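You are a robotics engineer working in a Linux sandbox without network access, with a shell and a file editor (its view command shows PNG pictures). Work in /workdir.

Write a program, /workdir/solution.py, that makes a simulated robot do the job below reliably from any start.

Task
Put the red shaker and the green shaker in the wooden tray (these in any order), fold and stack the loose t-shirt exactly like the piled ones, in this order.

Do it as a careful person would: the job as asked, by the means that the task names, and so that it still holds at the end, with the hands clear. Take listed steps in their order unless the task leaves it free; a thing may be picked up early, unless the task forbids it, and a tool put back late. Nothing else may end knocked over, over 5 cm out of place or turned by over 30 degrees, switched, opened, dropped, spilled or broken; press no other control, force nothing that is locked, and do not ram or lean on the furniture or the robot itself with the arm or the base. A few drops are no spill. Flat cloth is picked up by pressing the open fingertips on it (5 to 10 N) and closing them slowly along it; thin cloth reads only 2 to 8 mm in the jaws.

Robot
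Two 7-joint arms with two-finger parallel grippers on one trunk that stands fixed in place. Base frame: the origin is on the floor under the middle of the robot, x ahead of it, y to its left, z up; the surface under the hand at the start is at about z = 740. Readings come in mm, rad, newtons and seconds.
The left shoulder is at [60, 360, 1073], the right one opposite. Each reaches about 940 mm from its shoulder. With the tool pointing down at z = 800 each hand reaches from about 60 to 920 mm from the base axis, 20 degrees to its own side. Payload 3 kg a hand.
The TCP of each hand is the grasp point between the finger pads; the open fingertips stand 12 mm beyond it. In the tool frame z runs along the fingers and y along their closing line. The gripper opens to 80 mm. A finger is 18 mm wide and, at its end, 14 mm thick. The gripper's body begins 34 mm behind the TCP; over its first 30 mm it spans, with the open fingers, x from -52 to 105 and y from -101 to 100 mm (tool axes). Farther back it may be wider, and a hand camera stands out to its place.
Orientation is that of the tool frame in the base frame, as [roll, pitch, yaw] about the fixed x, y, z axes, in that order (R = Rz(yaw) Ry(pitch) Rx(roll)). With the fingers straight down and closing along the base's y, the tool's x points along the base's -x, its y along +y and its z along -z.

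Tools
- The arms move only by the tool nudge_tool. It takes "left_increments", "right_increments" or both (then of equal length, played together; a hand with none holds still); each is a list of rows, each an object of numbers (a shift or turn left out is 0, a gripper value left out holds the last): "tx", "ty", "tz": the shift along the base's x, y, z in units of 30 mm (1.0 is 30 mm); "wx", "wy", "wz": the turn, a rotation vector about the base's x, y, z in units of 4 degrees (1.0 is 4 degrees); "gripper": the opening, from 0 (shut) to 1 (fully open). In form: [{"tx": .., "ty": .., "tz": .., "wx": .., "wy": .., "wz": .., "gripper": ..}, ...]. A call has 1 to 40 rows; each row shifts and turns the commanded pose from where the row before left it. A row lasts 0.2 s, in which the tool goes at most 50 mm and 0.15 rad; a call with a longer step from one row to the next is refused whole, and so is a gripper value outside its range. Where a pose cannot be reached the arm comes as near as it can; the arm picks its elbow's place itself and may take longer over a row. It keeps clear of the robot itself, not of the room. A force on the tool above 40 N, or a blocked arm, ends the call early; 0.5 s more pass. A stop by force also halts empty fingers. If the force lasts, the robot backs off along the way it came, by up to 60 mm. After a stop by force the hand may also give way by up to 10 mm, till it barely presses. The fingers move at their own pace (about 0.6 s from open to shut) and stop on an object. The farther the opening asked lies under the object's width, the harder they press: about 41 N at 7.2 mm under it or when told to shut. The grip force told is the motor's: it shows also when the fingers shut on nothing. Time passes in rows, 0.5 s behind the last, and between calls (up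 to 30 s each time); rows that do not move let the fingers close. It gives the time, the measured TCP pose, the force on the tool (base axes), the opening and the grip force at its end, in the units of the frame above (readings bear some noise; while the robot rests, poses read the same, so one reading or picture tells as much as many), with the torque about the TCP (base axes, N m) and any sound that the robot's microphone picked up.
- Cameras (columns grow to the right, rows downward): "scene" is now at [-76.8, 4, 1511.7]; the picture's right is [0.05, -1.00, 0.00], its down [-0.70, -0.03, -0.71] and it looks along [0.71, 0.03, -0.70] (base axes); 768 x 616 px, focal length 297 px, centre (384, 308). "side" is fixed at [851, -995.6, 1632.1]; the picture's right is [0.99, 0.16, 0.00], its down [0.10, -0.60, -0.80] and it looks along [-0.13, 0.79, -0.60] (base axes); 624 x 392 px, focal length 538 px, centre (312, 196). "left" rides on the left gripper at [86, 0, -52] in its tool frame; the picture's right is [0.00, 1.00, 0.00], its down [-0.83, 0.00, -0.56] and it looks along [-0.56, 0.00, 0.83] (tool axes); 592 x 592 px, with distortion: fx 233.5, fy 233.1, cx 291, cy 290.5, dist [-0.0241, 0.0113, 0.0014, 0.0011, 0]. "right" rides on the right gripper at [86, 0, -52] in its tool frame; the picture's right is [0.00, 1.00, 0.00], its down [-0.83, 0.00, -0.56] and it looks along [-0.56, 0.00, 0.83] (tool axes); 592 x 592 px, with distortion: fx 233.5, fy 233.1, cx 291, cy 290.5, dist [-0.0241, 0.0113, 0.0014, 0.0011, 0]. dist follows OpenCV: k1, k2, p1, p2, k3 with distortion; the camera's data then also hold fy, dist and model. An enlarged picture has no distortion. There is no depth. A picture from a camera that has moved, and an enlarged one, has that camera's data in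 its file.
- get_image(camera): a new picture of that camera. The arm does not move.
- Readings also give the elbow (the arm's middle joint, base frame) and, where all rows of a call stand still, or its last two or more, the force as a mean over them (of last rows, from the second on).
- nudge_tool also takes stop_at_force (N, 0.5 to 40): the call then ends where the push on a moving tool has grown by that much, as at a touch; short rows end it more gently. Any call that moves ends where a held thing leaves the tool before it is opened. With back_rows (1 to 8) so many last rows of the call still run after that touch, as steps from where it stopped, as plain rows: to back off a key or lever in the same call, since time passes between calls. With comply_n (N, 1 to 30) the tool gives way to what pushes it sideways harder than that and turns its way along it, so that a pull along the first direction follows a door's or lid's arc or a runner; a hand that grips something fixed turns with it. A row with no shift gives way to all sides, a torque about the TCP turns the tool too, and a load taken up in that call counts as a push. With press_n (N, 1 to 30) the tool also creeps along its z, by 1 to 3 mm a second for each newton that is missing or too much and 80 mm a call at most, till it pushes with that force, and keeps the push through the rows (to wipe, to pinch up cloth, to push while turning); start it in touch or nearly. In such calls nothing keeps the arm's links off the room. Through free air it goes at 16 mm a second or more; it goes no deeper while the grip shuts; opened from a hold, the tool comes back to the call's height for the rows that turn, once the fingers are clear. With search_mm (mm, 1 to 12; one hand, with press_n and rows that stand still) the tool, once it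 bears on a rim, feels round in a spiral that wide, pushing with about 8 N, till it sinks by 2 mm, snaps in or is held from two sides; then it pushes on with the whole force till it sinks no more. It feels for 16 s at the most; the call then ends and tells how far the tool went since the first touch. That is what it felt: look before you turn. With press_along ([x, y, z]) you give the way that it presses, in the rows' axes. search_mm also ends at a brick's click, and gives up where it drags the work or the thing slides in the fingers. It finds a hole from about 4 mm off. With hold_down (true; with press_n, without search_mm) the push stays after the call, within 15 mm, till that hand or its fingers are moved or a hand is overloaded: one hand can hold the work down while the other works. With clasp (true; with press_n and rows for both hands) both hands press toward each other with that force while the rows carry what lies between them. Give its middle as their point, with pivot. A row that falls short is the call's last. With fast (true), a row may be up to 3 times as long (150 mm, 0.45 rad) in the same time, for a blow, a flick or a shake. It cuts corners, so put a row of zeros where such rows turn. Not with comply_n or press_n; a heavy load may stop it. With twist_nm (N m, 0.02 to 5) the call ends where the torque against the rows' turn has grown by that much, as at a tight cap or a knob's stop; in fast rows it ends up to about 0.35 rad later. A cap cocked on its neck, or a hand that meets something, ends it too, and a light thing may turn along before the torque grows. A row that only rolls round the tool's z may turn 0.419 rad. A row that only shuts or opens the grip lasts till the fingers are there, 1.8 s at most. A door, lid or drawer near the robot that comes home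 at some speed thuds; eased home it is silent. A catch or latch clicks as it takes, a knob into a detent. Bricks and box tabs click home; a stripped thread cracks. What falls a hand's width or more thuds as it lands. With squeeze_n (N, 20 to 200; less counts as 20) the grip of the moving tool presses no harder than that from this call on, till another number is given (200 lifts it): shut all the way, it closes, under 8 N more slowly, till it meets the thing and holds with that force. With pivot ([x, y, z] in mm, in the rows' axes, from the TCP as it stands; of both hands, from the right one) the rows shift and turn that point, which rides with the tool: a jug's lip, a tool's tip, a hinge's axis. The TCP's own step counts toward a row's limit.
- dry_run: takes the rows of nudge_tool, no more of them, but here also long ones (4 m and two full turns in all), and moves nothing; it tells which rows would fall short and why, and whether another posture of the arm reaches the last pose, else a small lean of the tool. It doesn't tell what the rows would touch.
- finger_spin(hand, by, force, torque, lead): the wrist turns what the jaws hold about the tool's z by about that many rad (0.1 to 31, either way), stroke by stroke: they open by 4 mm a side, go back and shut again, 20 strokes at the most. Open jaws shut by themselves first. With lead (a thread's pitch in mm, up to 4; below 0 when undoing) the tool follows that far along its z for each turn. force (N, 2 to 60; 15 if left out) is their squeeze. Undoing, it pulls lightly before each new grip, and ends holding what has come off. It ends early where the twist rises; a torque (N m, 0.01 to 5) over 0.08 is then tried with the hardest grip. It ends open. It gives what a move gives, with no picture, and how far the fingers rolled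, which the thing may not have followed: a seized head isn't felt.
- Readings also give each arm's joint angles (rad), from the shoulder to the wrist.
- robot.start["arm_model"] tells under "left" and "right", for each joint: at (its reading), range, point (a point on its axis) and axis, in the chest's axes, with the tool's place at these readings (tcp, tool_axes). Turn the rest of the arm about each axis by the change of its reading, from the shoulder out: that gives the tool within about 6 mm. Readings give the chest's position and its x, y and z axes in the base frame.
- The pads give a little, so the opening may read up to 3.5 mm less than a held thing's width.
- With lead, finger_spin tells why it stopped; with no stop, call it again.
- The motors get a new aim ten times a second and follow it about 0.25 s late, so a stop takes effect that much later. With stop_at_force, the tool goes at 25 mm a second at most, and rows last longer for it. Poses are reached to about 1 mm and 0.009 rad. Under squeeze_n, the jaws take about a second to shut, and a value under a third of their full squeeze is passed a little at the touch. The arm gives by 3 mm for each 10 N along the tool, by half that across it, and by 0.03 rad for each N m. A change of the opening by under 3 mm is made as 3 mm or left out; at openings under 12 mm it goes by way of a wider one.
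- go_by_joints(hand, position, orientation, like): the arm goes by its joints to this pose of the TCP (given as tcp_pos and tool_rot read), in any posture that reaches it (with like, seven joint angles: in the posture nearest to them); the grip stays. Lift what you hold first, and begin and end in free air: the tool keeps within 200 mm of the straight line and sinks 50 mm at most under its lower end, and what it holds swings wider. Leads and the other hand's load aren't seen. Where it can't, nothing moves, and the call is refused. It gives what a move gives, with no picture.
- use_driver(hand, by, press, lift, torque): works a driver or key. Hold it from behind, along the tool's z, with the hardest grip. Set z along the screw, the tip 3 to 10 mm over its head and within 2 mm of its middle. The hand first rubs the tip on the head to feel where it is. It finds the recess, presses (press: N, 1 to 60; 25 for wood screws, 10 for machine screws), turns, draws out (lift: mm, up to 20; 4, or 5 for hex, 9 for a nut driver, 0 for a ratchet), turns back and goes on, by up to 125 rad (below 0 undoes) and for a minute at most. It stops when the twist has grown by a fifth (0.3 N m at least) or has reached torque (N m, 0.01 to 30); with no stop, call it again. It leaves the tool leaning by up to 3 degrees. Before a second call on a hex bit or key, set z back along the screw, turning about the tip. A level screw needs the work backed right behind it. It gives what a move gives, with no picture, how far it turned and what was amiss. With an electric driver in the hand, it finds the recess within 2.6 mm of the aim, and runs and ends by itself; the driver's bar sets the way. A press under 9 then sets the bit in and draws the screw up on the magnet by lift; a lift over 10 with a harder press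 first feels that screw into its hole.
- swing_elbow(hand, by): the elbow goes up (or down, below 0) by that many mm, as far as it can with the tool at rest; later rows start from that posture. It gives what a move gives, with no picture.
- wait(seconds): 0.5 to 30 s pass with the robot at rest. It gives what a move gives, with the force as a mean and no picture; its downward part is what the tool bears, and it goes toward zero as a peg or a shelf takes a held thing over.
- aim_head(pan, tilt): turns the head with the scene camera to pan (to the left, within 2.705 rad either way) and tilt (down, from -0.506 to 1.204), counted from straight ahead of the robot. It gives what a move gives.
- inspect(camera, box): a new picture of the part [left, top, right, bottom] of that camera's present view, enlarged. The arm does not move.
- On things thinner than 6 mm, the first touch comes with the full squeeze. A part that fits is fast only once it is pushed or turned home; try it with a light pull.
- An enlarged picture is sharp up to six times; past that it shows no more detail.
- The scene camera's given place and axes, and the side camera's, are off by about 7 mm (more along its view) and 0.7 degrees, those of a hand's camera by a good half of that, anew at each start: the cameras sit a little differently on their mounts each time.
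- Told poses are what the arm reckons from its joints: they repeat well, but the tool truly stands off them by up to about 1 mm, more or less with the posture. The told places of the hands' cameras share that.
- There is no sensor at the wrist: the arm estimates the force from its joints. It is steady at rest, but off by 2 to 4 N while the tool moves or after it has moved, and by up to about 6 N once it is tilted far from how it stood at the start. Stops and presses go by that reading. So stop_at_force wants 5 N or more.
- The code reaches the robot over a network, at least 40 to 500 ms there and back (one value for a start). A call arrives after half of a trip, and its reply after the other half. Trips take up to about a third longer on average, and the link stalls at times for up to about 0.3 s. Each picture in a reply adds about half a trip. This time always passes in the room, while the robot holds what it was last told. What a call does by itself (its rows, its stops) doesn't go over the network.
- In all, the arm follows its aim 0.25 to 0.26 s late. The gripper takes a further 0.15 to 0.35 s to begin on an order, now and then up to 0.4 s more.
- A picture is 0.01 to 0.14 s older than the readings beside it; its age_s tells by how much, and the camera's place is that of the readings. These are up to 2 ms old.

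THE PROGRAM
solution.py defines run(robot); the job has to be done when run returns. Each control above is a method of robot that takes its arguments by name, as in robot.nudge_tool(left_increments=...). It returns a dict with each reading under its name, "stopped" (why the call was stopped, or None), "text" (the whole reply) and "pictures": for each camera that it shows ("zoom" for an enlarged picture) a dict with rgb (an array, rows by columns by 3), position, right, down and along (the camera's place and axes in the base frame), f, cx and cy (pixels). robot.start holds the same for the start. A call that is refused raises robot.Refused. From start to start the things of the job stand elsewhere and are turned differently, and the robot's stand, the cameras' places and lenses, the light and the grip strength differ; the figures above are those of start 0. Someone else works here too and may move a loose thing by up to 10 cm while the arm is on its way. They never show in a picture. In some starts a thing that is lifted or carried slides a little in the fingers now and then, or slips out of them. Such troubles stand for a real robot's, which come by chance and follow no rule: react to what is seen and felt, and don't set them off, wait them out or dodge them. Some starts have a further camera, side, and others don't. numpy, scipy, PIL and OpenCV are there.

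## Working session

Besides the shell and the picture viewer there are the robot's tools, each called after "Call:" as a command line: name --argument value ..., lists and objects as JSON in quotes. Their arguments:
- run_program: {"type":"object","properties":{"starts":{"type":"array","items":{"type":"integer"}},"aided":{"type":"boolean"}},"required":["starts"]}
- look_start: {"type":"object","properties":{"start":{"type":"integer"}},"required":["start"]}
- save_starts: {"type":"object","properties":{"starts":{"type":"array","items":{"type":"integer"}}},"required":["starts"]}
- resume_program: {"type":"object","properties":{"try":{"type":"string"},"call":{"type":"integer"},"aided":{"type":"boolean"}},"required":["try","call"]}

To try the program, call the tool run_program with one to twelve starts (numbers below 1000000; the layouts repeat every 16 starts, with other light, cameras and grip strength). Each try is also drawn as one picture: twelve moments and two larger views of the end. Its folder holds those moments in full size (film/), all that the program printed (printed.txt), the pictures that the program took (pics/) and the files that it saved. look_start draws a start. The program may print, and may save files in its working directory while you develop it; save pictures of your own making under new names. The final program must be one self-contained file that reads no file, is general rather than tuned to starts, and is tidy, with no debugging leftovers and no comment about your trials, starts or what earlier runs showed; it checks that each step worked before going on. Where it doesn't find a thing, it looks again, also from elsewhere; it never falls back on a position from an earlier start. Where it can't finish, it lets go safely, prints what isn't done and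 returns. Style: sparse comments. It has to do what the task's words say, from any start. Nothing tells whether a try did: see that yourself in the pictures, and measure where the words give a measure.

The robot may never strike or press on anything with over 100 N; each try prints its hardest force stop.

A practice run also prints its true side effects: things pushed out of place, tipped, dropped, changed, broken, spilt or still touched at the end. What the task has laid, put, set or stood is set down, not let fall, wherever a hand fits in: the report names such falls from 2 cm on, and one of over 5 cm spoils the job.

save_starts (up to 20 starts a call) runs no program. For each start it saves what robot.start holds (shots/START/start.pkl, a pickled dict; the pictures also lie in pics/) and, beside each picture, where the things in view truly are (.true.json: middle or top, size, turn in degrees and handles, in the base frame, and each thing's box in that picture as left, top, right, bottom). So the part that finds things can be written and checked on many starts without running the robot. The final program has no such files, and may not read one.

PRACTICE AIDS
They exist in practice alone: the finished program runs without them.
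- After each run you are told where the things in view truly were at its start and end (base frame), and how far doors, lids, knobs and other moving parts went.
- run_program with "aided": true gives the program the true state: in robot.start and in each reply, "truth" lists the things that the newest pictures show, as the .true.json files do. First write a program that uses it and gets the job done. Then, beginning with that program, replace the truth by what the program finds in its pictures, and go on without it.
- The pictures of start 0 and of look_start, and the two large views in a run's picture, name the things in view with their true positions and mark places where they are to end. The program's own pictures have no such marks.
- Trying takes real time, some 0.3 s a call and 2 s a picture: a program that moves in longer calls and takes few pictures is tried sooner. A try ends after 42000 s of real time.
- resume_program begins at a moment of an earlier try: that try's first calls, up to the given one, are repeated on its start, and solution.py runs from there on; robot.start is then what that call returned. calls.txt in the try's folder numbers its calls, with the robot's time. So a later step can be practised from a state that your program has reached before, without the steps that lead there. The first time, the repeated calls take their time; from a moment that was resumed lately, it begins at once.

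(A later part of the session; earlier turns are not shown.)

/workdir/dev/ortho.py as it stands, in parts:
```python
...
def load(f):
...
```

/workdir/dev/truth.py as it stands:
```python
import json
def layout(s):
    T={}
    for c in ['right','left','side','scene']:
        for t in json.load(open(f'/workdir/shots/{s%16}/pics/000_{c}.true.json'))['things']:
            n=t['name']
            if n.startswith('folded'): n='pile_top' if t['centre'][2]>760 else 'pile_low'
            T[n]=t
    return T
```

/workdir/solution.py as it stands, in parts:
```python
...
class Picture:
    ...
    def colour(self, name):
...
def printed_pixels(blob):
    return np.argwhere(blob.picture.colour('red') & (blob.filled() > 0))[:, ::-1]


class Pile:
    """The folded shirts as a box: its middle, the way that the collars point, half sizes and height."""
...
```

```bash
cd /workdir && cat dev/lg.sh dev/stk.py; for s in 52 59 34 37; do echo "== $s"; grep -E "variant|STATE|stack|pushed|hanging print|widths" runs/019_start$s/log.txt | cut -c1-330; done
```

```text
#!/bin/bash
# log from the end of the shaker step on
f=/workdir/runs/$1/log.txt
if grep -q 'left over\|shakers failed' $f; then sed -n '/left over\|shakers failed/,$p' $f; else cat $f; fi | sed "s/'own_corners': //; s/'top_z': /top /; s/'lies_open': /open /; s/'neck': /N/; s/, /,/g; s/  */ /g; s/stopped in row.*as was asked.*/TOUCH/" | grep -v 'side {\|side None\|TOUCH' | cut -c1-${2:-200}
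import sys,pickle,cv2,numpy as np,math,glob,re
sys.path.insert(0,'/workdir/dev'); sys.path.insert(0,'/workdir')
import solution as S
from ortho import load,shirt
from truth import layout
# stk.py cols RUN_startS:p,p : views of the stack in the true frame of the pile
def view(f,z=797,cell=0.8):
    p,st=load(f); k=int(f.split('start')[1].split('/')[0].split('_')[0])%16
    T=[t for t in st.get('truth') or [] if t['name'].startswith('folded') and t['centre'][2]>760] or [layout(k)['pile_top']]
    c,a=np.array(T[0]['centre'][:2]),math.radians(T[0]['yaw']+90)
    u,v=np.meshgrid(np.arange(150,-150,-cell),np.arange(150,-150,-cell),indexing='ij')
    q=p.project(S.placed(np.dstack([u,v,0*u+z]),c,a)).astype(np.float32)
    im=cv2.remap(p.rgb[...,::-1].copy(),q[...,0],q[...,1],cv2.INTER_CUBIC)
    px=lambda l:(int((150-l[1])/cell),int((150-l[0])/cell))
    cv2.rectangle(im,px((114.5,94.5)),px((-114.5,-94.5)),(255,255,255),1)
    t=shirt(st); txt=''
    if t:
        for n,w in zip('ABCDN',t['own_corners']+[t['neck']]): cv2.putText(im,n,px(S.relative(w,c,a)),0,0.5,(255,0,0),2); cv2.circle(im,px(S.relative(w,c,a)),2,(255,0,0),-1)
        for w in t['corners']: cv2.circle(im,px(S.relative(w,c,a)),3,(0,160,0),-1)
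        txt=' top %d'%t['top_z']
        print(f[-22:],'corners',[np.append(S.relative(w,c,a),w[2]).round().astype(int).tolist() for w in t['corners']],'A,B,N',[np.append(S.relative(w,c,a),w[2]).round().astype(int).tolist() for w in t['own_corners'][:2]+[t['neck']]],txt)
    cv2.putText(im,f.split('runs/')[1][:-4].replace('start','')+txt,(3,14),0,0.45,(0,0,255),1)
    return im
if __name__=='__main__':
    cols=int(sys.argv[1]); ims=[view('/workdir/runs/%s/p%02d.pkl'%(a.split(':')[0],int(p))) for a in sys.argv[2:] for p in a.split(':')[1].split(',')]
    while len(ims)%cols: ims.append(ims[0]*0)
    cv2.imwrite('/workdir/tmp/m.png',np.vstack([np.hstack(ims[i:i+cols]) for i in range(0,len(ims),cols)]))
== 52
[109.5|198] variant {'rounds': 6, 'leeway': 30, 'hem': -8, 'trials': ['diag', 'arc', 'fast']}
[293.4|2229] hanging print 504 [259.95   9.93] holds [[6.0, 72.0], [402.0, 76.0]] beyond 20 low edge [-154.14 -149.61 -148.86]
[308.0|2392] widths [(10, np.float64(-87.0), np.float64(96.0)), (65, np.float64(-91.0), np.float64(90.0)), (120, np.float64(-91.0), np.float64(87.0)), (175, np.float64(-91.0), np.float64(86.0)), (230, np.float64(-87.0), np.float64(83.0)), (285, np.float64(-83.0), np.float64(82.0)), (340, np.float64(-80.0), np.float64(82.0))] end
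[332.4|2452] pushed 130 stopped in row 4 (right hand): the force on the tool changed by as much as was asked; the commanded pose now lies on the row's line, as far along as the tool got [  0.11 -12.05   0.88  -0.     0.    -0.  ] r[ 504. -545.  764.] o80.1 f0 F[-1.1  0.8  3. ]
[344.9|2485] widths [(10, np.float64(-87.0), np.float64(96.0)), (65, np.float64(-91.0), np.float64(90.0)), (120, np.float64(-91.0), np.float64(87.0)), (175, np.float64(-91.0), np.float64(86.0)), (230, np.float64(10.0), np.float64(37.0)), (285, np.float64(-83.0), np.float64(82.0)), (340, np.float64(-80.0), np.float64(82.0))] ends
[365.5|2871] stacking drag 30 span 126.74065942701202 {'left': 54, 'right': 54}
[371.8|3051] STATE p36 hang ABCDN [[-1, 32, -193], [-24, -31, -184], [-22, -21, -143], [18, -41, -122], [21, 20, -188]] corners [[-31, 78, -186], [-27, -69, -187], [47, -69, -164], [51, 81, -178]] [7.0, 6.4]
[375.7|3144] STATE p37 diag ABCDN [[104, 37, 5], [85, -30, 11], [50, -20, 7], [45, -44, 17], [107, 19, 5]] corners [[-90, 83, 27], [-87, -86, 24], [101, -76, 26], [97, 108, 12]] [7.0, 6.4]
[379.7|3249] STATE p38 hang ABCDN [[21, 35, -196], [-4, -32, -188], [-7, -25, -143], [19, -43, -129], [32, 24, -189]] corners [[-22, 76, -28], [-15, -84, -67], [47, -75, -164], [54, 103, -169]] [7.0, 6.4]
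[383.7|3356] STATE p39 arc ABCDN [[106, 37, 7], [95, -37, 8], [53, -28, 7], [47, -45, 18], [106, 18, 8]] corners [[-82, 90, 7], [-90, -83, 32], [95, -88, 24], [95, 107, 11]] [7.0, 6.4]
[387.8|3459] STATE p40 hang ABCDN [[17, 34, -198], [-5, -34, -189], [-9, -29, -143], [16, -43, -133], [29, 23, -190]] corners [[-5, 93, -188], [-16, -85, -45], [48, -77, -163], [55, 101, -170]] [7.0, 6.4]
[391.1|3539] STATE p41 fast ABCDN [[107, 37, 4], [95, -41, 8], [52, -32, 7], [50, -43, 21], [105, 20, 5]] corners [[-89, 84, 27], [-89, -84, 33], [96, -85, 27], [93, 110, 8]] [7.0, 6.4]
[395.2|3666] STATE p42 hang ABCDN [[17, 33, -199], [2, -37, -189], [-6, -31, -142], [18, -39, -136], [33, 24, -190]] corners [[-18, 78, -30], [-18, -84, -55], [55, -77, -160], [55, 105, -170]] [7.0, 6.2]
[429.1|3880] stack [4.46 6.19] -0.00 height 31.0 mark [ 6.16 17.43] sides [19.39  3.28] ends [8.17 5.28]
[444.0|3975] pushed -116.68576974890462 None [0. 0. 0. 0. 0. 0.] r[ 505. -431.  764.] o79.8 f0 F[1.2 1.5 1.8]
[454.3|3997] pushed back 16.781070144590927
== 59
[114.2|199] variant {'rounds': 6, 'leeway': 30, 'hem': -8, 'peel': -110, 'trials': ['arc', 'diag', 'tilt', 'comb']}
[302.4|2092] hanging print 501 [259.32   2.08] holds [[12.0, 79.0], [411.0, 74.0]] beyond 15 low edge [-156.48 -154.49 -152.34]
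[322.0|2326] widths [(10, np.float64(-90.0), np.float64(91.0)), (65, np.float64(-88.0), np.float64(89.0)), (120, np.float64(-88.0), np.float64(86.0)), (175, np.float64(-88.0), np.float64(84.0)), (230, np.float64(-86.0), np.float64(85.0)), (285, np.float64(-84.0), np.float64(86.0)), (340, np.float64(-83.0), np.float64(85.0))] end
[351.4|2673] stacking drag 50 span 120.98731543999115 {'left': 54, 'right': 54}
[359.1|2910] STATE p34 hang ABCDN [[-3, 60, -192], [-9, -37, -199], [-23, 3, -143], [19, -25, -156], [21, -7, -200]] corners [[-32, 91, -181], [-53, -68, -184], [46, -82, -189], [41, 79, -169]] [6.6, 7.1]
[363.4|3040] STATE p35 arc ABCDN [[94, 68, 6], [100, -41, 5], [49, 4, 4], [69, -22, 18], [110, -6, 1]] corners [[-92, 82, 29], [-91, -91, 19], [101, -93, 19], [98, 105, 9]] [6.5, 7.1]
[367.4|3153] STATE p36 hang ABCDN [[3, 67, -194], [7, -43, -197], [-17, -5, -143], [22, -14, -162], [33, -10, -198]] corners [[-22, 101, -163], [-23, -81, -168], [33, -95, -183], [33, 99, -176]] [6.5, 7.1]
[371.1|3264] STATE p37 diag ABCDN [[96, 75, 6], [101, -46, 4], [50, -3, 5], [76, -14, 9], [111, -6, 1]] corners [[-90, 82, 30], [-90, -90, 19], [100, -94, 13], [97, 113, 12]] [6.5, 7.1]
[375.1|3370] STATE p38 hang ABCDN [[4, 71, -195], [6, -45, -197], [-13, -7, -142], [16, -14, -165], [27, -11, -198]] corners [[-15, 109, -183], [-21, -87, -166], [33, -97, -182], [33, 105, -185]] [6.3, 7.1]
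[379.5|3489] STATE p39 tilt ABCDN [[99, 78, 4], [103, -46, 5], [49, -5, 5], [81, -8, 6], [110, -7, 1]] corners [[-92, 82, 29], [-91, -90, 18], [99, -95, 12], [93, 119, 4]] [6.3, 7.1]
[383.5|3598] STATE p40 hang ABCDN [[3, 75, -197], [9, -49, -198], [-11, -8, -143], [15, -8, -172], [24, -11, -199]] corners [[-18, 110, -184], [-21, -86, -188], [34, -97, -182], [26, 113, -184]] [6.1, 7.1]
[388.0|3730] STATE p41 comb ABCDN [[96, 90, 2], [93, -53, 7], [49, -8, 11], [81, -4, 5], [109, -6, 1]] corners [[-82, 89, 0], [-90, -90, 19], [102, -93, 15], [93, 123, 9]] [6.1, 7.1]
[392.0|3831] STATE p42 hang ABCDN [[5, 81, -197], [12, -52, -195], [-11, -11, -142], [12, -5, -175], [25, -10, -199]] corners [[-15, 110, -183], [-11, -93, -143], [36, -97, -182], [30, 115, -184]] [6.1, 7.1]
[429.7|4055] stack [6.   4.37] -0.02 height 31.0 mark [11.24 -0.19] sides [33.02  8.65] ends [14.43  4.83]
[429.7|4055] pushed back 0.0
== 34
[122.5|225] variant {'rounds': 6, 'leeway': 30, 'hem': -16, 'trials': ['diag', 'fast', 'arc', 'wide']}
[304.4|2184] hanging print 512 [258.63   7.49] holds [[12.0, 71.0], [407.0, 72.0]] beyond 17 low edge [-154.28 -151.76 -153.19]
[319.7|2348] widths [(10, np.float64(-81.0), np.float64(86.0)), (65, np.float64(-82.0), np.float64(81.0)), (120, np.float64(-84.0), np.float64(81.0)), (175, np.float64(-86.0), np.float64(81.0)), (230, np.float64(-84.0), np.float64(81.0)), (285, np.float64(-80.0), np.float64(81.0)), (340, np.float64(-74.0), np.float64(79.0))] end
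[360.2|2923] stacking drag 50 span 115.55668023635994 {'left': 54, 'right': 54}
[366.4|3083] STATE p37 hang ABCDN [[-1, 38, -201], [-7, -36, -202], [-22, -4, -145], [15, -47, -118], [26, 7, -199]] corners [[-34, -73, -195], [57, -62, -185], [61, 58, -185], [-35, 74, -191]] [4.9, 6.1]
[369.6|3174] STATE p38 diag ABCDN [[105, 45, 2], [104, -49, 9], [54, -8, 5], [37, -49, 17], [112, 3, 1]] corners [[-88, -88, 33], [97, -95, 12], [92, 99, 13], [-84, 81, 35]] [4.9, 6.1]
[373.0|3270] STATE p39 hang ABCDN [[-1, 40, -205], [-5, -47, -203], [-17, -9, -146], [13, -50, -126], [20, 4, -201]] corners [[-28, 88, -192], [-27, -83, -194], [48, -71, -183], [49, 69, -189]] [4.9, 6.1]
[375.1|3330] STATE p40 fast ABCDN [[106, 46, 1], [104, -55, 8], [52, -6, 5], [42, -49, 17], [110, 4, 1]] corners [[-88, -88, 32], [95, -100, 10], [92, 101, 13], [-85, 81, 36]] [4.9, 6.1]
[378.6|3422] STATE p41 hang ABCDN [[2, 41, -206], [-3, -52, -203], [-15, -7, -146], [14, -47, -132], [22, 4, -201]] corners [[-25, 90, -193], [-25, -87, -172], [56, -62, -184], [40, 82, -186]] [4.9, 6.1]
[382.3|3524] STATE p42 arc ABCDN [[109, 50, 1], [106, -57, 8], [54, -4, 5], [46, -45, 17], [110, 6, 2]] corners [[-84, 80, 36], [-87, -86, 33], [97, -101, 9], [94, 105, 8]] [4.9, 6.1]
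[385.8|3637] STATE p43 hang ABCDN [[0, 40, -208], [-4, -54, -204], [-16, -6, -147], [15, -47, -135], [22, 3, -202]] corners [[-25, 89, -194], [-29, -86, -194], [54, -65, -184], [40, 83, -187]] [4.9, 6.1]
[389.6|3752] STATE p44 wide ABCDN [[109, 56, 1], [105, -59, 10], [51, -3, 5], [51, -42, 18], [111, 7, 1]] corners [[-87, -88, 33], [96, -100, 8], [90, 110, 2], [-85, 85, 36]] [4.9, 4.9]
[393.1|3844] STATE p45 hang ABCDN [[9, 44, -208], [1, -57, -204], [-12, -5, -147], [20, -44, -139], [31, 4, -200]] corners [[-22, 88, -194], [-14, -94, -195], [62, -64, -182], [49, 87, -184]] [4.9, 4.9]
[429.0|4034] stack [8.14 2.99] -0.02 height 24.0 mark [ 5.05 10.88] sides [20.75 10.87] ends [13.79  5.32]
[429.0|4034] pushed back 0.0
== 37
[111.3|235] variant {'rounds': 6, 'leeway': 30, 'hem': -14, 'peel': 0, 'shoulder': 12, 'trials': ['arc', 'sag', 'diag', 'comb']}
[301.8|2355] hanging print 504 [255.11  -1.18] holds [[8.0, 68.0], [403.0, 76.0]] beyond 14 low edge [-157.67 -154.05 -154.24]
[315.6|2525] widths [(10, np.float64(-87.0), np.float64(85.0)), (65, np.float64(-79.0), np.float64(81.0)), (120, np.float64(-83.0), np.float64(82.0)), (175, np.float64(-84.0), np.float64(84.0)), (230, np.float64(-83.0), np.float64(86.0)), (285, np.float64(-84.0), np.float64(85.0)), (340, np.float64(-83.0), np.float64(84.0))] end
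[348.8|2975] stacking drag 50 span 117.32110667189889 {'left': 54, 'right': 54}
[355.7|3168] STATE p34 hang ABCDN [[-1, 41, -197], [-15, -34, -203], [-24, 3, -148], [14, -51, -132], [20, -7, -197]] corners [[-42, 72, -189], [-31, -82, -192], [49, -77, -185], [48, 73, -165]] [6.5, 7.6]
[359.7|3301] STATE p35 arc ABCDN [[99, 46, 8], [106, -36, 7], [54, 3, 5], [43, -53, 20], [106, -11, 8]] corners [[-89, -85, 31], [95, -99, 22], [94, 96, -2], [-92, 81, 36]] [6.5, 7.6]
[363.6|3405] STATE p36 hang ABCDN [[10, 40, -197], [2, -34, -201], [-12, 1, -147], [20, -46, -137], [25, -9, -195]] corners [[-17, -86, -91], [42, -90, -180], [46, 87, -173], [-24, 80, -149]] [6.5, 7.2]
[368.1|3529] STATE p37 sag ABCDN [[90, 45, 20], [75, -44, 22], [50, -1, 14], [60, -35, 26], [101, -12, 2]] corners [[-90, -85, 31], [91, -100, 7], [99, 82, 13], [-92, 81, 36]] [6.5, 7.2]
[372.6|3671] STATE p38 hang ABCDN [[4, 39, -198], [3, -37, -198], [-6, -2, -144], [19, -35, -148], [24, -10, -195]] corners [[-21, -84, -113], [38, -95, -179], [48, 92, -173], [-12, 90, -190]] [6.5, 7.2]
[376.1|3773] STATE p39 diag ABCDN [[103, 45, 4], [106, -41, 7], [52, -1, 6], [63, -36, 18], [107, -11, 7]] corners [[-89, -85, 30], [96, -102, 22], [96, 96, 22], [-92, 81, 36]] [6.5, 7.2]
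[379.8|3878] STATE p40 hang ABCDN [[6, 41, -200], [5, -37, -202], [-6, -2, -145], [21, -32, -149], [26, -8, -196]] corners [[-8, -92, -160], [44, -92, -179], [50, 94, -172], [-16, 84, -81]] [6.5, 7.2]
[384.2|3992] STATE p41 comb ABCDN [[102, 49, 4], [99, -51, 6], [53, 0, 8], [66, -32, 24], [105, -13, 3]] corners [[-88, -84, 31], [96, -102, 22], [98, 95, 21], [-91, 81, 36]] [6.5, 7.2]
[388.0|4094] STATE p42 hang ABCDN [[6, 41, -200], [7, -42, -200], [-9, -1, -144], [20, -29, -152], [25, -8, -195]] corners [[-10, -94, -159], [44, -93, -179], [49, 94, -172], [-17, 83, -92]] [6.5, 7.2]
[428.1|4354] stack [ 7.02 -0.67] -0.01 height 24.0 mark [ 0.89 -2.76] sides [15.8  10.88] ends [11.67  5.47]
[428.1|4354] pushed back 0.0
```

```bash
cd /workdir && cat runs/019_start41/log.txt | cut -c1-220 | tail -30; ls runs/019_start41
```

```text
[133.2|238] p22 right {'top_z': 813, 'own_corners': [[714, 131, 741], [699, 196, 741], [689, 237, 745], [740, 53, 741]], 'lies_open': 0.23, 'neck': [733, 252, 741]}
[137.5|244] travel right [ 330. -600. 1120.    0.    0.    0.] [-0.36 -0.65 -0.31  2.53 -0.2   1.25 -0.55]  [ 0.2 -0.1 -0.2  0.   0.   0. ]
[137.5|246] p23 scene {'top_z': 813, 'own_corners': [[714, 131, 741], [699, 196, 741], [689, 237, 745], [740, 53, 741]], 'lies_open': 0.23, 'neck': [733, 252, 741]}
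[142.1|253] travel right [ 527.27  -24.33 1036.14    3.6     0.37    0.25] [ 0.67 -0.03 -0.05  2.37 -0.03  0.36 -2.95]  [ 0.53  0.23 -0.24 -0.   -0.   -0.  ]
[143.0|256] p24 right {'top_z': 813, 'own_corners': [[714, 131, 741], [699, 196, 741], [689, 237, 745], [740, 53, 741]], 'lies_open': 0.23, 'neck': [733, 252, 741]}
[147.6|264] travel right [ 330. -600. 1120.    0.    0.    0.] [-0.36 -0.65 -0.31  2.53 -0.2   1.25 -0.54]  [-0.7  0.1 -0.1 -0.   0.  -0. ]
[151.4|271] travel right [ 523.32 -225.73 1036.14    3.26    0.44    0.11] [ 0.67 -0.33 -0.42  2.65 -0.36  0.35 -2.71]  [ 0.08  0.13 -0.04 -0.    0.   -0.  ]
[152.4|274] p25 right {'top_z': 813, 'own_corners': [[714, 131, 741], [699, 196, 741], [689, 237, 745], [740, 53, 741]], 'lies_open': 0.23, 'neck': [733, 252, 741]}
[156.6|281] travel right [ 330. -600. 1120.    0.    0.    0.] [-0.36 -0.66 -0.31  2.53 -0.2   1.25 -0.54]  [-0.3  0.1  0.  -0.   0.  -0. ]
[156.6|283] p26 scene {'top_z': 813, 'own_corners': [[714, 131, 741], [699, 196, 741], [689, 237, 745], [740, 53, 741]], 'lies_open': 0.23, 'neck': [733, 252, 741]}
[161.2|290] travel right [ 527.39  -24.37 1036.14    3.6     0.37    0.25] [ 0.69 -0.03 -0.07  2.37 -0.03  0.35 -2.96]  [-0.79  0.87 -0.54  0.    0.   -0.  ]
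[162.1|294] p27 right {'top_z': 813, 'own_corners': [[714, 131, 741], [699, 196, 741], [689, 237, 745], [740, 53, 741]], 'lies_open': 0.23, 'neck': [733, 252, 741]}
[166.7|302] travel right [ 330. -600. 1120.    0.    0.    0.] [-0.35 -0.66 -0.32  2.53 -0.2   1.25 -0.54]  [-0.4  0.3 -0.2 -0.  -0.  -0. ]
[170.5|308] travel right [ 523.45 -225.77 1036.14    3.26    0.44    0.11] [ 0.68 -0.33 -0.43  2.65 -0.37  0.36 -2.71]  [ 0.05 -0.43  0.06 -0.    0.   -0.  ]
[171.5|312] p28 right {'top_z': 813, 'own_corners': [[714, 131, 741], [699, 196, 741], [689, 237, 745], [740, 53, 741]], 'lies_open': 0.23, 'neck': [733, 252, 741]}
[175.7|319] travel right [ 330. -600. 1120.    0.    0.    0.] [-0.35 -0.66 -0.32  2.53 -0.2   1.24 -0.54]  [-0.2   0.   -0.2  -0.01  0.   -0.  ]
[175.7|321] p29 scene {'top_z': 813, 'own_corners': [[714, 131, 741], [699, 196, 741], [689, 237, 745], [740, 53, 741]], 'lies_open': 0.23, 'neck': [733, 252, 741]}
[175.7|321] Traceback (most recent call last):
  File "solution.py", line 1711, in run
    shirt = ShirtStep(bench, shakers.tray)
  File "solution.py", line 1340, in __init__
    self.bench, self.arms, self.cloth = bench, bench.arms, Cloth(bench, tray)
                                                           ~~~~~^^^^^^^^^^^^^
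  File "solution.py", line 1087, in __init__
    self.pile = self.find_pile()
                ~~~~~~~~~~~~~~^^
  File "solution.py", line 1112, in find_pile
    raise Trouble('the pile was not found')
<run_path>.Trouble: the pile was not found

bare.png
calls.txt
film
film.png
log.txt
p01.jpg
p01.pkl
p02.jpg
p02.pkl
p03.jpg
p03.pkl
p04.jpg
p04.pkl
p05.jpg
p05.pkl
p06.jpg
p06.pkl
p07.jpg
p07.pkl
p08.jpg
p08.pkl
p09.jpg
p09.pkl
p10.jpg
p10.pkl
p11.jpg
p11.pkl
p12.jpg
p12.pkl
p13.jpg
p13.pkl
p14.jpg
p14.pkl
p15.jpg
p15.pkl
p16.jpg
p16.pkl
p17.jpg
p17.pkl
p18.jpg
p18.pkl
p19.jpg
p19.pkl
p20.jpg
p20.pkl
p21.jpg
p21.pkl
p22.jpg
p22.pkl
p23.jpg
p23.pkl
p24.jpg
p24.pkl
p25.jpg
p25.pkl
p26.jpg
p26.pkl
p27.jpg
p27.pkl
p28.jpg
p28.pkl
p29.jpg
p29.pkl
pics
printed.txt
solution.py
```

```bash
cd /workdir && python dev/mont.py tmp/m.png 4 420 runs/019_start41/p2{3,4,5,6}.jpg; sed -n '/left over/,$p' runs/019_start41/log.txt | head -8 | cut -c1-200; cat src/a_core.py
```

```text
[117.9|212] left over []
[117.9|212] variant {'rounds': 6, 'leeway': 30, 'hem': -8, 'peel': 0, 'trials': ['fast', 'steep', 'arc', 'sag']}
[122.5|219] travel right [ 536.94  -34.03 1036.14    3.58    0.38    0.25] [ 0.66 -0.03 -0.06  2.36 -0.03  0.36 -2.96]  [-0.34  0.63  0.26  0.    0.    0.  ]
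[123.9|223] p21 right {'top_z': 813, 'own_corners': [[714, 131, 741], [699, 196, 741], [689, 237, 745], [740, 53, 741]], 'lies_open': 0.23, 'neck': [733, 252, 741]}
[128.5|229] travel right [ 330. -600. 1120.    0.    0.    0.] [-0.36 -0.65 -0.31  2.53 -0.2   1.25 -0.55]  [-0.1  0.2 -0.1  0.  -0.   0. ]
[132.3|235] travel right [ 533.43 -235.3  1036.14    3.23    0.44    0.1 ] [ 0.68 -0.3  -0.46  2.63 -0.36  0.35 -2.72]  [-0.13 -0.2  -0.64  0.   -0.    0.  ]
[133.2|238] p22 right {'top_z': 813, 'own_corners': [[714, 131, 741], [699, 196, 741], [689, 237, 745], [740, 53, 741]], 'lies_open': 0.23, 'neck': [733, 252, 741]}
[137.5|244] travel right [ 330. -600. 1120.    0.    0.    0.] [-0.36 -0.65 -0.31  2.53 -0.2   1.25 -0.55]  [ 0.2 -0.1 -0.2  0.   0.   0. ]
"""Puts two egg shakers in a tray, then spreads, folds and stacks a t-shirt."""
import copy
import itertools
import math
import re
import pickle, time, traceback  # DEV

import cv2
import numpy as np
from scipy import ndimage, optimize, spatial
from scipy.spatial.transform import Rotation

HANDS = ('left', 'right')
SIDE = {'left': 1.0, 'right': -1.0}
OTHER = {'left': 'right', 'right': 'left'}
FINGERTIP = 12.0
FULL_OPENING = 80.0
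ROW_TIME, ROW_SHIFT, ROW_TURN = 0.2, 48.0, 0.145
ARM_LENGTH, HAND_LENGTH, WRIST_OFFSET = 719.0, 207.0, 88.0
COMPASS = np.array([(math.cos(a), math.sin(a)) for a in np.linspace(0, 2 * math.pi, 48, endpoint=False)])
HAND_CAMERA = (86.0, 0.0, -52.0)
HAND_HULL = np.array([(x, y, z) for x in (-52, 0, 45) for y in (-101, -50, 0, 50, 101) for z in (-34, -110)]
                     + [(x, y, z) for x, z in ((85, -34), (108, -50), (108, -80)) for y in (-25, 25)]
                     + [(x, y, -280) for x in (-60, 60) for y in (-60, 60)], float)


class Trouble(Exception):
    """A step did not work out."""


def unit(v):
    v = np.asarray(v, float)
    return v / max(np.linalg.norm(v), 1e-9)


def heading(angle):
    return np.array([math.cos(angle), math.sin(angle)])


def angle_of(v):
    return math.atan2(v[1], v[0])


def leftward(v):
    return np.array([-v[1], v[0]])


def wrap(angle, period=2 * math.pi):
    return (angle + period / 2) % period - period / 2


def pose(xy, z, yaw=0.0, lean=(0.0, 0.0)):
    """Fingers down, closing along y turned by yaw, then leant so that they point towards lean (rad)."""
    return np.array([xy[0], xy[1], z, yaw, lean[0], lean[1]], float)


def shifted(p, xy=(0.0, 0.0), z=0.0):
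    return p + np.array([xy[0], xy[1], z, 0.0, 0.0, 0.0])


def rotation(p):
    return (Rotation.from_rotvec([p[5], -p[4], 0.0]) * Rotation.from_euler('z', p[3])
            * Rotation.from_euler('y', math.pi))


# ---------------------------------------------------------------- arms

class Arms:
    """Plays paths of poses on both arms and keeps track of what they were told."""

    def __init__(self, robot):
        self.robot = robot
        self.state = dict(robot.start)
        chest = np.array(self.state['chest position'])
        self.shoulder = {h: chest + np.array(robot.start['arm_model'][h]['point'][0]) for h in HANDS}
        self.aim = {h: self.measured(h, 0.0) for h in HANDS}
        self.shut = dict.fromkeys(HANDS, False)
        self.mounts = {}

    def note(self, reply):
        self.state.update(reply)
        return reply

    def opening(self, hand):
        return self.state[hand + '_opening']

    def force(self, hand):
        return np.array(self.state[hand + '_wrist_force'])

    def measured(self, hand, near_yaw):
        turn = Rotation.from_euler('xyz', self.state[hand + '_tool_rot'])
        along = turn.apply([0, 0, 1])
        lean = unit(along[:2]) * math.acos(np.clip(-along[2], -1, 1))
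        upright = Rotation.from_rotvec([lean[1], -lean[0], 0.0]).inv() * turn
        yaw = near_yaw + wrap(angle_of(upright.apply([-1, 0, 0])) - near_yaw)
        tcp = self.state[hand + '_tcp_pos']
        return pose(tcp, tcp[2], yaw, lean)

    def bearing(self, hand, xy):
        return angle_of(np.asarray(xy[:2]) - self.shoulder[hand][:2])

    def slack(self, hand, p):
        """By how many mm the arm is longer than it needs to be for this pose."""
        along = rotation(p).apply([0, 0, 1])
        back = self.shoulder[hand] - (p[:3] - HAND_LENGTH * along)
        wrist = back - WRIST_OFFSET * unit(back - (back @ along) * along)
        return ARM_LENGTH - np.linalg.norm(wrist)

    def yaw_near(self, hand, xy, yaw, wanted, period=math.pi):
        """The yaw equal to the given one (modulo period) that the wrist allows, nearest to the wanted."""
        middle = self.bearing(hand, xy) - SIDE[hand] * 0.785
        options = [middle + wrap(yaw - middle, period) + k * period for k in (-1, 0, 1)]
        return min(options, key=lambda y: abs(y - wanted) + 100 * max(0.0, abs(y - middle) - 2.6))

    def plan(self, steps):
        """Cuts steps into steps of one row. A step holds poses under 'left' and 'right',
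        openings (mm) under 'grip', and a 'speed' or a number of 'rows'."""
        now = {h: self.aim[h] for h in HANDS if any(h in s or h in s.get('grip', ()) for s in steps)}
        path = []
        for step in steps:
            goal = {h: step.get(h, p) for h, p in now.items()}
            shift = max(np.linalg.norm(goal[h][:3] - p[:3]) for h, p in now.items())
            per_row = min(ROW_SHIFT, step.get('speed', math.inf) * ROW_TIME)
            count = max(step.get('rows', 1), math.ceil(shift / per_row - 1e-6))
            count = max(count, math.ceil(max(np.abs(goal[h] - p)[3:].max() for h, p in now.items()) / ROW_TURN - 1e-6))
            while max(self.row_turn(p, goal[h], count) for h, p in now.items()) > ROW_TURN + 0.003:
                count += 1
            for k in range(1, count + 1):
                path.append({h: p + (goal[h] - p) * k / count for h, p in now.items()})
            path[-count]['grip'] = step.get('grip', {})
            now = goal
        return path

    def rows(self, path):
        rows = {}
        for hand in (h for h in HANDS if h in path[0]):
            poses = [self.aim[hand]] + [step[hand] for step in path]
            rows[hand + '_increments'] = [self.row(a, b) for a, b in zip(poses, poses[1:])]
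            for row, step in zip(rows[hand + '_increments'], path):
                if hand in step.get('grip', ()):
                    row['gripper'] = min(1.0, step['grip'][hand] / FULL_OPENING)
        return rows

    def feasible(self, *steps):
        try:
            text = self.robot.dry_run(**self.rows(self.plan(steps)[:40]))['text']
        except self.robot.Refused:
            return False
        log('dry', text[:300])  # DEV
        return 'short by' not in text

    def arrived(self, hand, p, within=5.0):
        found = self.measured(hand, p[3])
        return np.linalg.norm(found[:3] - p[:3]) < within and np.abs(found[3:] - p[3:]).max() < within / 50

    def play(self, *steps, **options):
        """Gives the reason if the robot stopped on the way. Past a row that falls short, it goes on."""
        path = self.plan(steps)
        while path:
            lead = self.plan(path[:1])
            part = (lead + path[1:])[:40]
            reply = self.note(self.robot.nudge_tool(**self.rows(part), **options))
            short = re.search(r'as far as the arm can: rows? (\d+)', reply['text'])
            done = min(int(short.group(1)), len(part)) if short else len(part)
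            for step in part[:done]:
                self.shut.update({h: opening == 0 for h, opening in step.get('grip', {}).items()})
            for hand in (h for h in HANDS if h in part[0]):
                told = part[done - 1][hand]
                if short or reply['stopped'] or np.abs(told - self.measured(hand, told[3]))[:3].max() > 6: log(hand, 'told', told, 'off', self.measured(hand, told[3]) - told, (reply['stopped'] or '')[:110], [l[60:] for l in reply['text'].split('\n') if 'reach' in l and hand in l[:6]])  # DEV
                astray = short or reply['stopped'] or 'press_n' in options or not self.arrived(hand, told, 3)
                self.aim[hand] = self.measured(hand, told[3]) if astray else told
            if reply['stopped']:
                return reply['stopped']
            path = path[max(1, done - len(lead) + 1):]
        return None

    def posture(self, hand, p, splay):
        """Roughly the joint angles for a pose with the elbow up, swung outward by splay."""
        bearing, reach = self.bearing(hand, p), np.linalg.norm(p[:2] - self.shoulder[hand][:2])
        upright = [-SIDE[hand] * bearing, np.interp(reach, [360, 800], [-0.6, 0.8]), 0.0,
                   np.interp(reach, [360, 560, 800], [2.5, 2.1, 1.0]), 0.0, 1.1, SIDE[hand] * (p[3] - bearing)]
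        return upright + splay * np.array([1.15, 0.0, -1.0, 0.0, -0.65, 0.0, 0.55])

    def travel(self, hand, p, splay=0.0):
        """Goes to a pose in free air by the joints, which leaves them room for the moves that follow."""
        try:
            self.note(self.robot.go_by_joints(hand=hand, position=p[:3].tolist(),
                                              orientation=rotation(p).as_euler('xyz').tolist(),
                                              like=self.posture(hand, p, splay).tolist()))
        except self.robot.Refused as e:
            log('travel refused', hand, p, e)  # DEV
            self.play({hand: p})
            return
        log('travel', hand, p, np.array(self.state[hand + '_joint angles']), self.state['stopped'] or '', self.measured(hand, p[3]) - p)  # DEV
        self.aim[hand] = p if self.arrived(hand, p, 3) else self.measured(hand, p[3])

    @staticmethod
    def row(a, b):
        turn = np.degrees((rotation(b) * rotation(a).inv()).as_rotvec()) / 4
        values = [*((b[:3] - a[:3]) / 30), *turn]
        return {k: float(v) for k, v in zip(('tx', 'ty', 'tz', 'wx', 'wy', 'wz'), values) if abs(v) > 1e-7}

    @staticmethod
    def row_turn(a, b, count):
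        turns = [rotation(a + (b - a) * k / count) for k in range(count + 1)]
        return max((q * p.inv()).magnitude() for p, q in zip(turns, turns[1:]))

    def picture(self, camera, box=None):
        if box is None:
            reply = self.robot.get_image(camera=camera)
        else:
            reply = self.robot.inspect(camera=camera, box=[int(round(v)) for v in box])
        data = self.note(reply)['pictures'][camera if box is None else 'zoom']
        keep(self, data, camera)  # DEV
        return Picture(data).corrected(self.mounts.get(camera, np.zeros(6)))


# ---------------------------------------------------------------- pictures

class Picture:
    """A camera picture with its geometry and its colours, balanced on the grey things in it."""

    def __init__(self, data):
        self.rgb = np.asarray(data['rgb'])
        self.origin = np.array(data['position'], float)
        self.axes = np.array([data['right'], data['down'], data['along']], float)
        self.focal = np.array([data['f'], data.get('fy', data['f'])], float)
        self.centre = np.array([data['cx'], data['cy']], float)
        self.dist = np.array(data.get('dist', [0.0] * 5), float)
        self.size = np.array(self.rgb.shape[1::-1])
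        level = np.log(cv2.GaussianBlur(self.rgb.astype(np.float32), (0, 0), 0.8) + 6)
        warm, blueless = level[..., 0] - level[..., 1], level[..., 1] - level[..., 2]
        grey = (np.hypot(warm, blueless) < 0.22) & (self.rgb.max(2) < 235) & (self.rgb.min(2) > 30)
        if grey.sum() > 500:
            warm, blueless = warm - np.median(warm[grey]), blueless - np.median(blueless[grey])
        self.warm, self.blueless, self.light = warm, blueless, level.mean(2)

    def corrected(self, error):
        picture = copy.copy(self)
        picture.origin = self.origin + error[:3] @ self.axes
        picture.axes = Rotation.from_rotvec(error[3:]).as_matrix() @ self.axes
        return picture

    def upright(self):
        """The same picture in a frame in which a plane that faces the robot is level: x up, z towards the robot."""
        turn, picture = np.array([[0, 0, -1], [0, 1, 0], [1, 0, 0]]), copy.copy(self)
        picture.origin, picture.axes = self.origin @ turn, self.axes @ turn
        return picture

    def colour(self, name):
        a, b = self.warm, self.blueless
        if name == 'red':
            return (a > 0.55) & (b < 0.5 * a - 0.05)
        if name == 'green':
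            return (a < -0.25) & (b > 0.15)
        if name == 'yellow':
            glare = np.interp(self.rgb[..., 1], [190, 215, 238, 250], [0.33, 0.22, 0.2, 0.09])
            return (b - a > glare) & (a > -0.1) & (self.rgb[..., 2] < 228)
        if name == 'print':
            return (a > 0.33) & (b < a + 0.05)
        if name == 'brown':
            return (a > 0.16) & (a < 0.8) & (b > 0.04) & (b < 1.3 * a + 0.1)
        return np.hypot(a, b) < 0.17

    def bend(self, q):
        k1, k2, p1, p2, k3 = self.dist
        x, y = q[..., 0], q[..., 1]
        r = np.minimum(x * x + y * y, 4.0)
        return np.stack([x * k + 2 * p1 * x * y + p2 * (r + 2 * x * x),
                         y * k + p1 * (r + 2 * y * y) + 2 * p2 * x * y], -1)

    def project(self, points):
        local = (np.asarray(points, float) - self.origin) @ self.axes.T
        return self.bend(local[..., :2] / np.maximum(local[..., 2:], 1e-3)) * self.focal + self.centre

    def rays(self, pixels):
        bent = (np.asarray(pixels, float) - self.centre) / self.focal
        q = bent.copy()
        for _ in range(5):
            q += bent - self.bend(q)
        return np.concatenate([q, np.ones_like(q[..., :1])], -1) @ self.axes

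    def on_level(self, pixels, z):
        rays = self.rays(pixels)
        reach = (z - self.origin[2]) / np.minimum(rays[..., 2:], -1e-3)
        return self.origin[:2] + rays[..., :2] * reach

    def onto_level(self, points, z):
        """Where points in space seem to lie on the level z."""
        away = np.asarray(points, float) - self.origin
        return self.origin[:2] + away[..., :2] * (z - self.origin[2]) / away[..., 2:]

    def box_round(self, points):
        pixels = self.project(points)
        return [*np.clip(pixels.min(0), 0, self.size - 9), *np.clip(pixels.max(0), 8, self.size - 1)]

    def blobs(self, mask, z, least=20):
        """The outlines of a mask's patches, in the picture and on the level z."""
        mask = cv2.morphologyEx(mask.astype(np.uint8), cv2.MORPH_OPEN, np.ones((3, 3), np.uint8))
        found = cv2.findContours(mask, cv2.RETR_EXTERNAL, cv2.CHAIN_APPROX_NONE)[0]
        return [Blob(self, c[:, 0], z) for c in found if cv2.contourArea(c) >= least]


class Blob:
    def __init__(self, picture, pixels, z):
        self.picture, self.pixels, self.z = picture, pixels, z
        self.outline = picture.on_level(pixels, z)
        points = self.outline.astype(np.float32)
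        moments = cv2.moments(points)
        self.area = max(abs(moments['m00']), 1e-6)
        self.centre = np.array([moments['m10'], moments['m01']]) / (moments['m00'] or 1e-6)
        self.solidity = self.area / max(cv2.contourArea(cv2.convexHull(points)), 1e-6)
        self.whole = bool(pixels.min() > 0 and (pixels.max(0) < picture.size - 1).all())

    def filled(self):
        mask = np.zeros(self.picture.rgb.shape[:2], np.uint8)
        return cv2.fillPoly(mask, [self.pixels], 1)

    def share_inside(self, mask):
        hull = cv2.fillPoly(np.zeros(mask.shape, np.uint8), [cv2.convexHull(self.pixels)], 1)
        return mask[hull > 0].mean()

    def share_around(self, mask):
        inner = cv2.dilate(self.filled(), np.ones((7, 7), np.uint8))
        return mask[cv2.dilate(inner, np.ones((7, 7), np.uint8)) > inner].mean()

    def misfit(self, points):
        """By how much the hull of points in space seems to stand out from the outline, all round."""
        return (self.picture.onto_level(points, self.z) @ COMPASS.T).max(0) - (self.outline @ COMPASS.T).max(0)

    def fit(self, model, guess):
        """Fits the hull of model(parameters) to the outline; gives them and the misfit."""
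        result = optimize.least_squares(lambda v: self.misfit(model(v)), guess, loss='soft_l1', f_scale=1.5,
                                        max_nfev=40)
        return result.x, float(np.sqrt(np.mean(result.fun ** 2)))


def placed(local, xy, angle, z=0.0):
    """Points given along and across a direction, put at xy."""
    local = np.asarray(local, float)
    world = local.copy()
    world[..., :2] = xy + local[..., :1] * heading(angle) + local[..., 1:2] * leftward(heading(angle))
    world[..., 2:] += z
    return world


def relative(points, xy, angle):
    away = np.asarray(points, float)[..., :2] - xy
    return np.stack([away @ heading(angle), away @ leftward(heading(angle))], -1)
```

View /workdir/tmp/m.png

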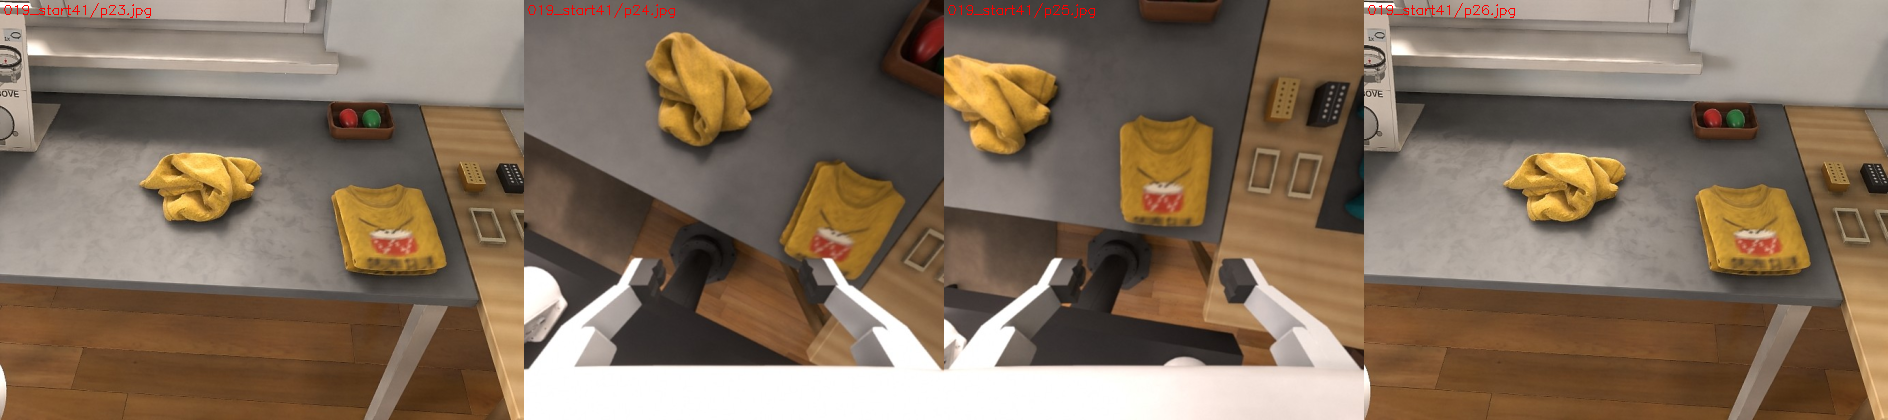

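```bash
cd /workdir && cat dev/ortho.py | head -30; cat > tmp/t41.py <<'E'
import sys; sys.path.insert(0,'/workdir/dev'); sys.path.insert(0,'/workdir')
import solution as S, numpy as np, cv2
from ortho import load
ims=[]
bl=[]
for n in (24,25):
    p,st=load('/workdir/runs/019_start41/p%d.pkl'%n)
    xy=np.array([595,-229.])
    blobs=[b for b in p.blobs(p.colour('yellow'),740+35,100)]
    print([(b.centre.round(),round(b.area)) for b in blobs])
    b=min(blobs,key=lambda b:np.linalg.norm(b.centre-xy)); bl.append(b)
    print(len(S.printed_pixels(b)))
    im=p.rgb[...,::-1].copy(); im[p.colour('yellow')]=(255,0,255); im[p.colour('red')]=(255,255,0)
    cv2.polylines(im,[b.pixels],True,(0,255,0),1); ims.append(im)
P=S.Pile(bl,740); print(P.centre,P.angle,P.half,P.height,P.mark)
cv2.imwrite('tmp/m.png',np.hstack(ims))
E
python tmp/t41.py
```

```text
import sys,pickle,cv2,numpy as np
sys.path.insert(0,'/workdir')
import solution as S
def load(f):
    d=pickle.load(open(f,'rb'))
    st=mount=None
    if isinstance(d,tuple):
        if len(d)==4: d,st,cam,mount=d
        else: d=d[0]
    p=S.Picture(d)
    if mount is not None: p=p.corrected(mount)
    return p,st
def shirt(st):
    for t in (st or {}).get('truth') or []:
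        if t['name']=='yellow t-shirt': return t
def ortho(f,lo,hi,cell=1.0,z=742,step=50,marks=True):
    p,st=load(f); g=S.Grid(lo,hi,cell)
    im=np.dstack([g.sample(p,p.rgb[...,k],z) for k in (2,1,0)]).clip(0,255).astype(np.uint8)[::-1,::-1].copy()
    px=lambda xy:(int(round(g.shape[1]-1-g.index(xy)[1])),int(round(g.shape[0]-1-g.index(xy)[0])))
    for x in range(int(np.ceil(lo[0]/step))*step,int(hi[0]),step):
        for y in range(int(np.ceil(lo[1]/step))*step,int(hi[1]),step): cv2.circle(im,px((x,y)),1,(0,0,255) if x%100==0 and y%100==0 else (255,255,255),-1)
        if x%100==0: cv2.putText(im,str(x),(0,px((x,0))[1]+4),0,0.4,(0,0,255),1)
    for y in range(int(np.ceil(lo[1]/100))*100,int(hi[1]),100): cv2.putText(im,str(y),(px((0,y))[0]-12,im.shape[0]-3),0,0.4,(0,0,255),1)
    t=shirt(st)
    if t and marks:
        for n,q in zip('ABCDN',t['own_corners']+[t['neck']]):
            cv2.circle(im,px(q),3,(255,0,0),-1); cv2.putText(im,n,tuple(np.add(px(q),4).tolist()),0,0.5,(255,0,0),2)
    return im,px
if __name__=='__main__':
    a=sys.argv
[(array([ 607., -218.]), 30598), (array([693., 140.]), 29222)]
0
[(array([ 594., -227.]), 35096), (array([ 736., -429.]), 228), (array([ 741., -408.]), 799), (array([694., 127.]), 29524)]
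673/workdir/solution.py:1042: RuntimeWarning: Mean of empty slice.
  return np.array([b.picture.on_level(p, table + height).mean(0) for b, p in zip(blobs, prints)])
numpy/_core/_methods.py:136: RuntimeWarning: invalid value encountered in divide
  ret = um.true_divide(
Traceback (most recent call last):
  File "/workdir/tmp/t41.py", line 15, in <module>
    P=S.Pile(bl,740); print(P.centre,P.angle,P.half,P.height,P.mark)
  File "/workdir/solution.py", line 1046, in __init__
    v = optimize.least_squares(lambda v: np.concatenate([b.misfit(self.corners(v[:2], v[2], v[3:])) for b in blobs]),
        ~~~~~~~~~~~~~~~~~~~~~~^^^^^^^^^^^^^^^^^^^^^^^^^^^^^^^^^^^^^^^^^^^^^^^^^^^^^^^^^^^^^^^^^^^^^^^^^^^^^^^^^^^^^^^
ValueError: Initial guess is outside of provided bounds
```

View /workdir/tmp/m.png

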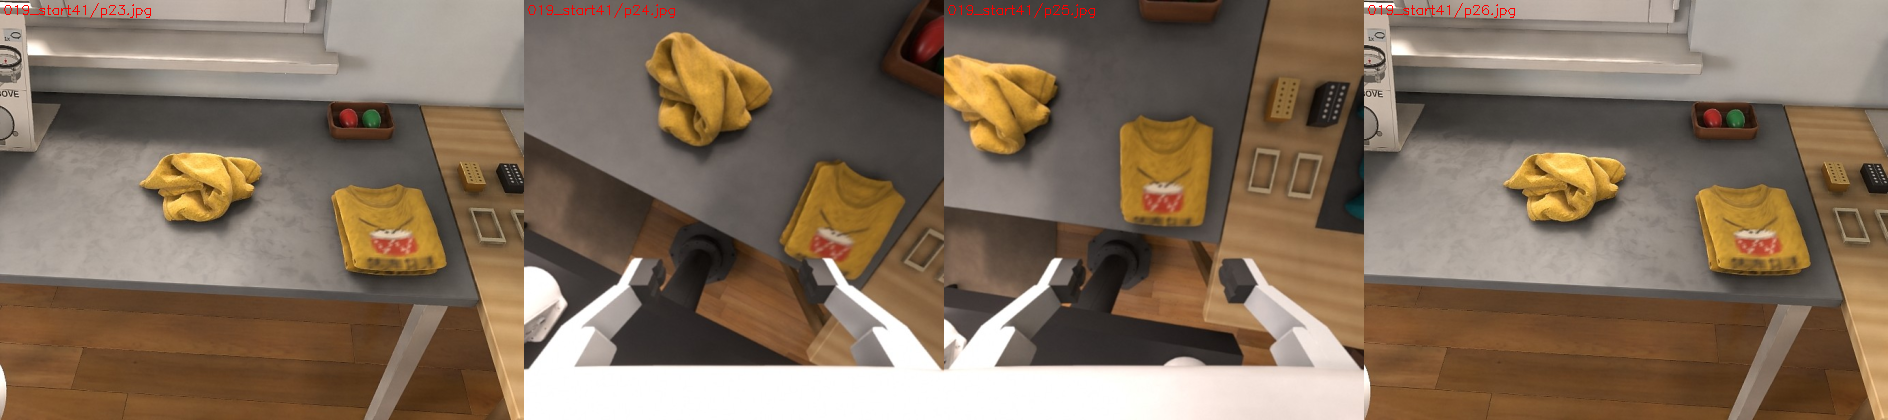

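```bash
cd /workdir && for s in 52 59 34 37; do echo $s; tail -22 runs/019_start$s/log.txt | grep -oE " p[0-9]+ (left|right|scene|side)" | tr '\n' ' '; echo; done; python dev/stk.py 5 019_start52:37,39,41,43,44 019_start59:35,37,39,43,44 019_start34:38,40,42,46,47 019_start37:35,37,39,43,44 | cut -c1-200 | tail -3
```

```text
52
 p44 right  p45 scene  p46 side  p47 right  p48 scene  p49 scene  p50 right  p51 scene  p52 side 
59
 p40 side  p41 side  p42 side  p43 left  p44 right  p45 scene  p46 side  p47 scene  p48 scene 
34
 p43 side  p44 side  p45 side  p46 right  p47 right  p48 scene  p49 side  p50 scene  p51 scene 
37
 p40 side  p41 side  p42 side  p43 right  p44 right  p45 scene  p46 side  p47 scene  p48 scene 
ns/019_start37/p39.pkl corners [[-95, -82, 812], [90, -102, 804], [94, 96, 804], [-94, 84, 818]] A,B,N [[100, 44, 786], [101, -42, 789], [103, -12, 789]]  top 827
ns/019_start37/p43.pkl corners [[-107, -80, 808], [91, -102, 793], [90, 104, 795], [-103, 81, 796]] A,B,N [[103, 44, 786], [103, -47, 790], [106, -11, 788]]  top 817
ns/019_start37/p44.pkl corners [[-107, -80, 808], [91, -102, 793], [90, 104, 795], [-103, 81, 796]] A,B,N [[103, 44, 786], [103, -47, 790], [106, -11, 788]]  top 817
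```

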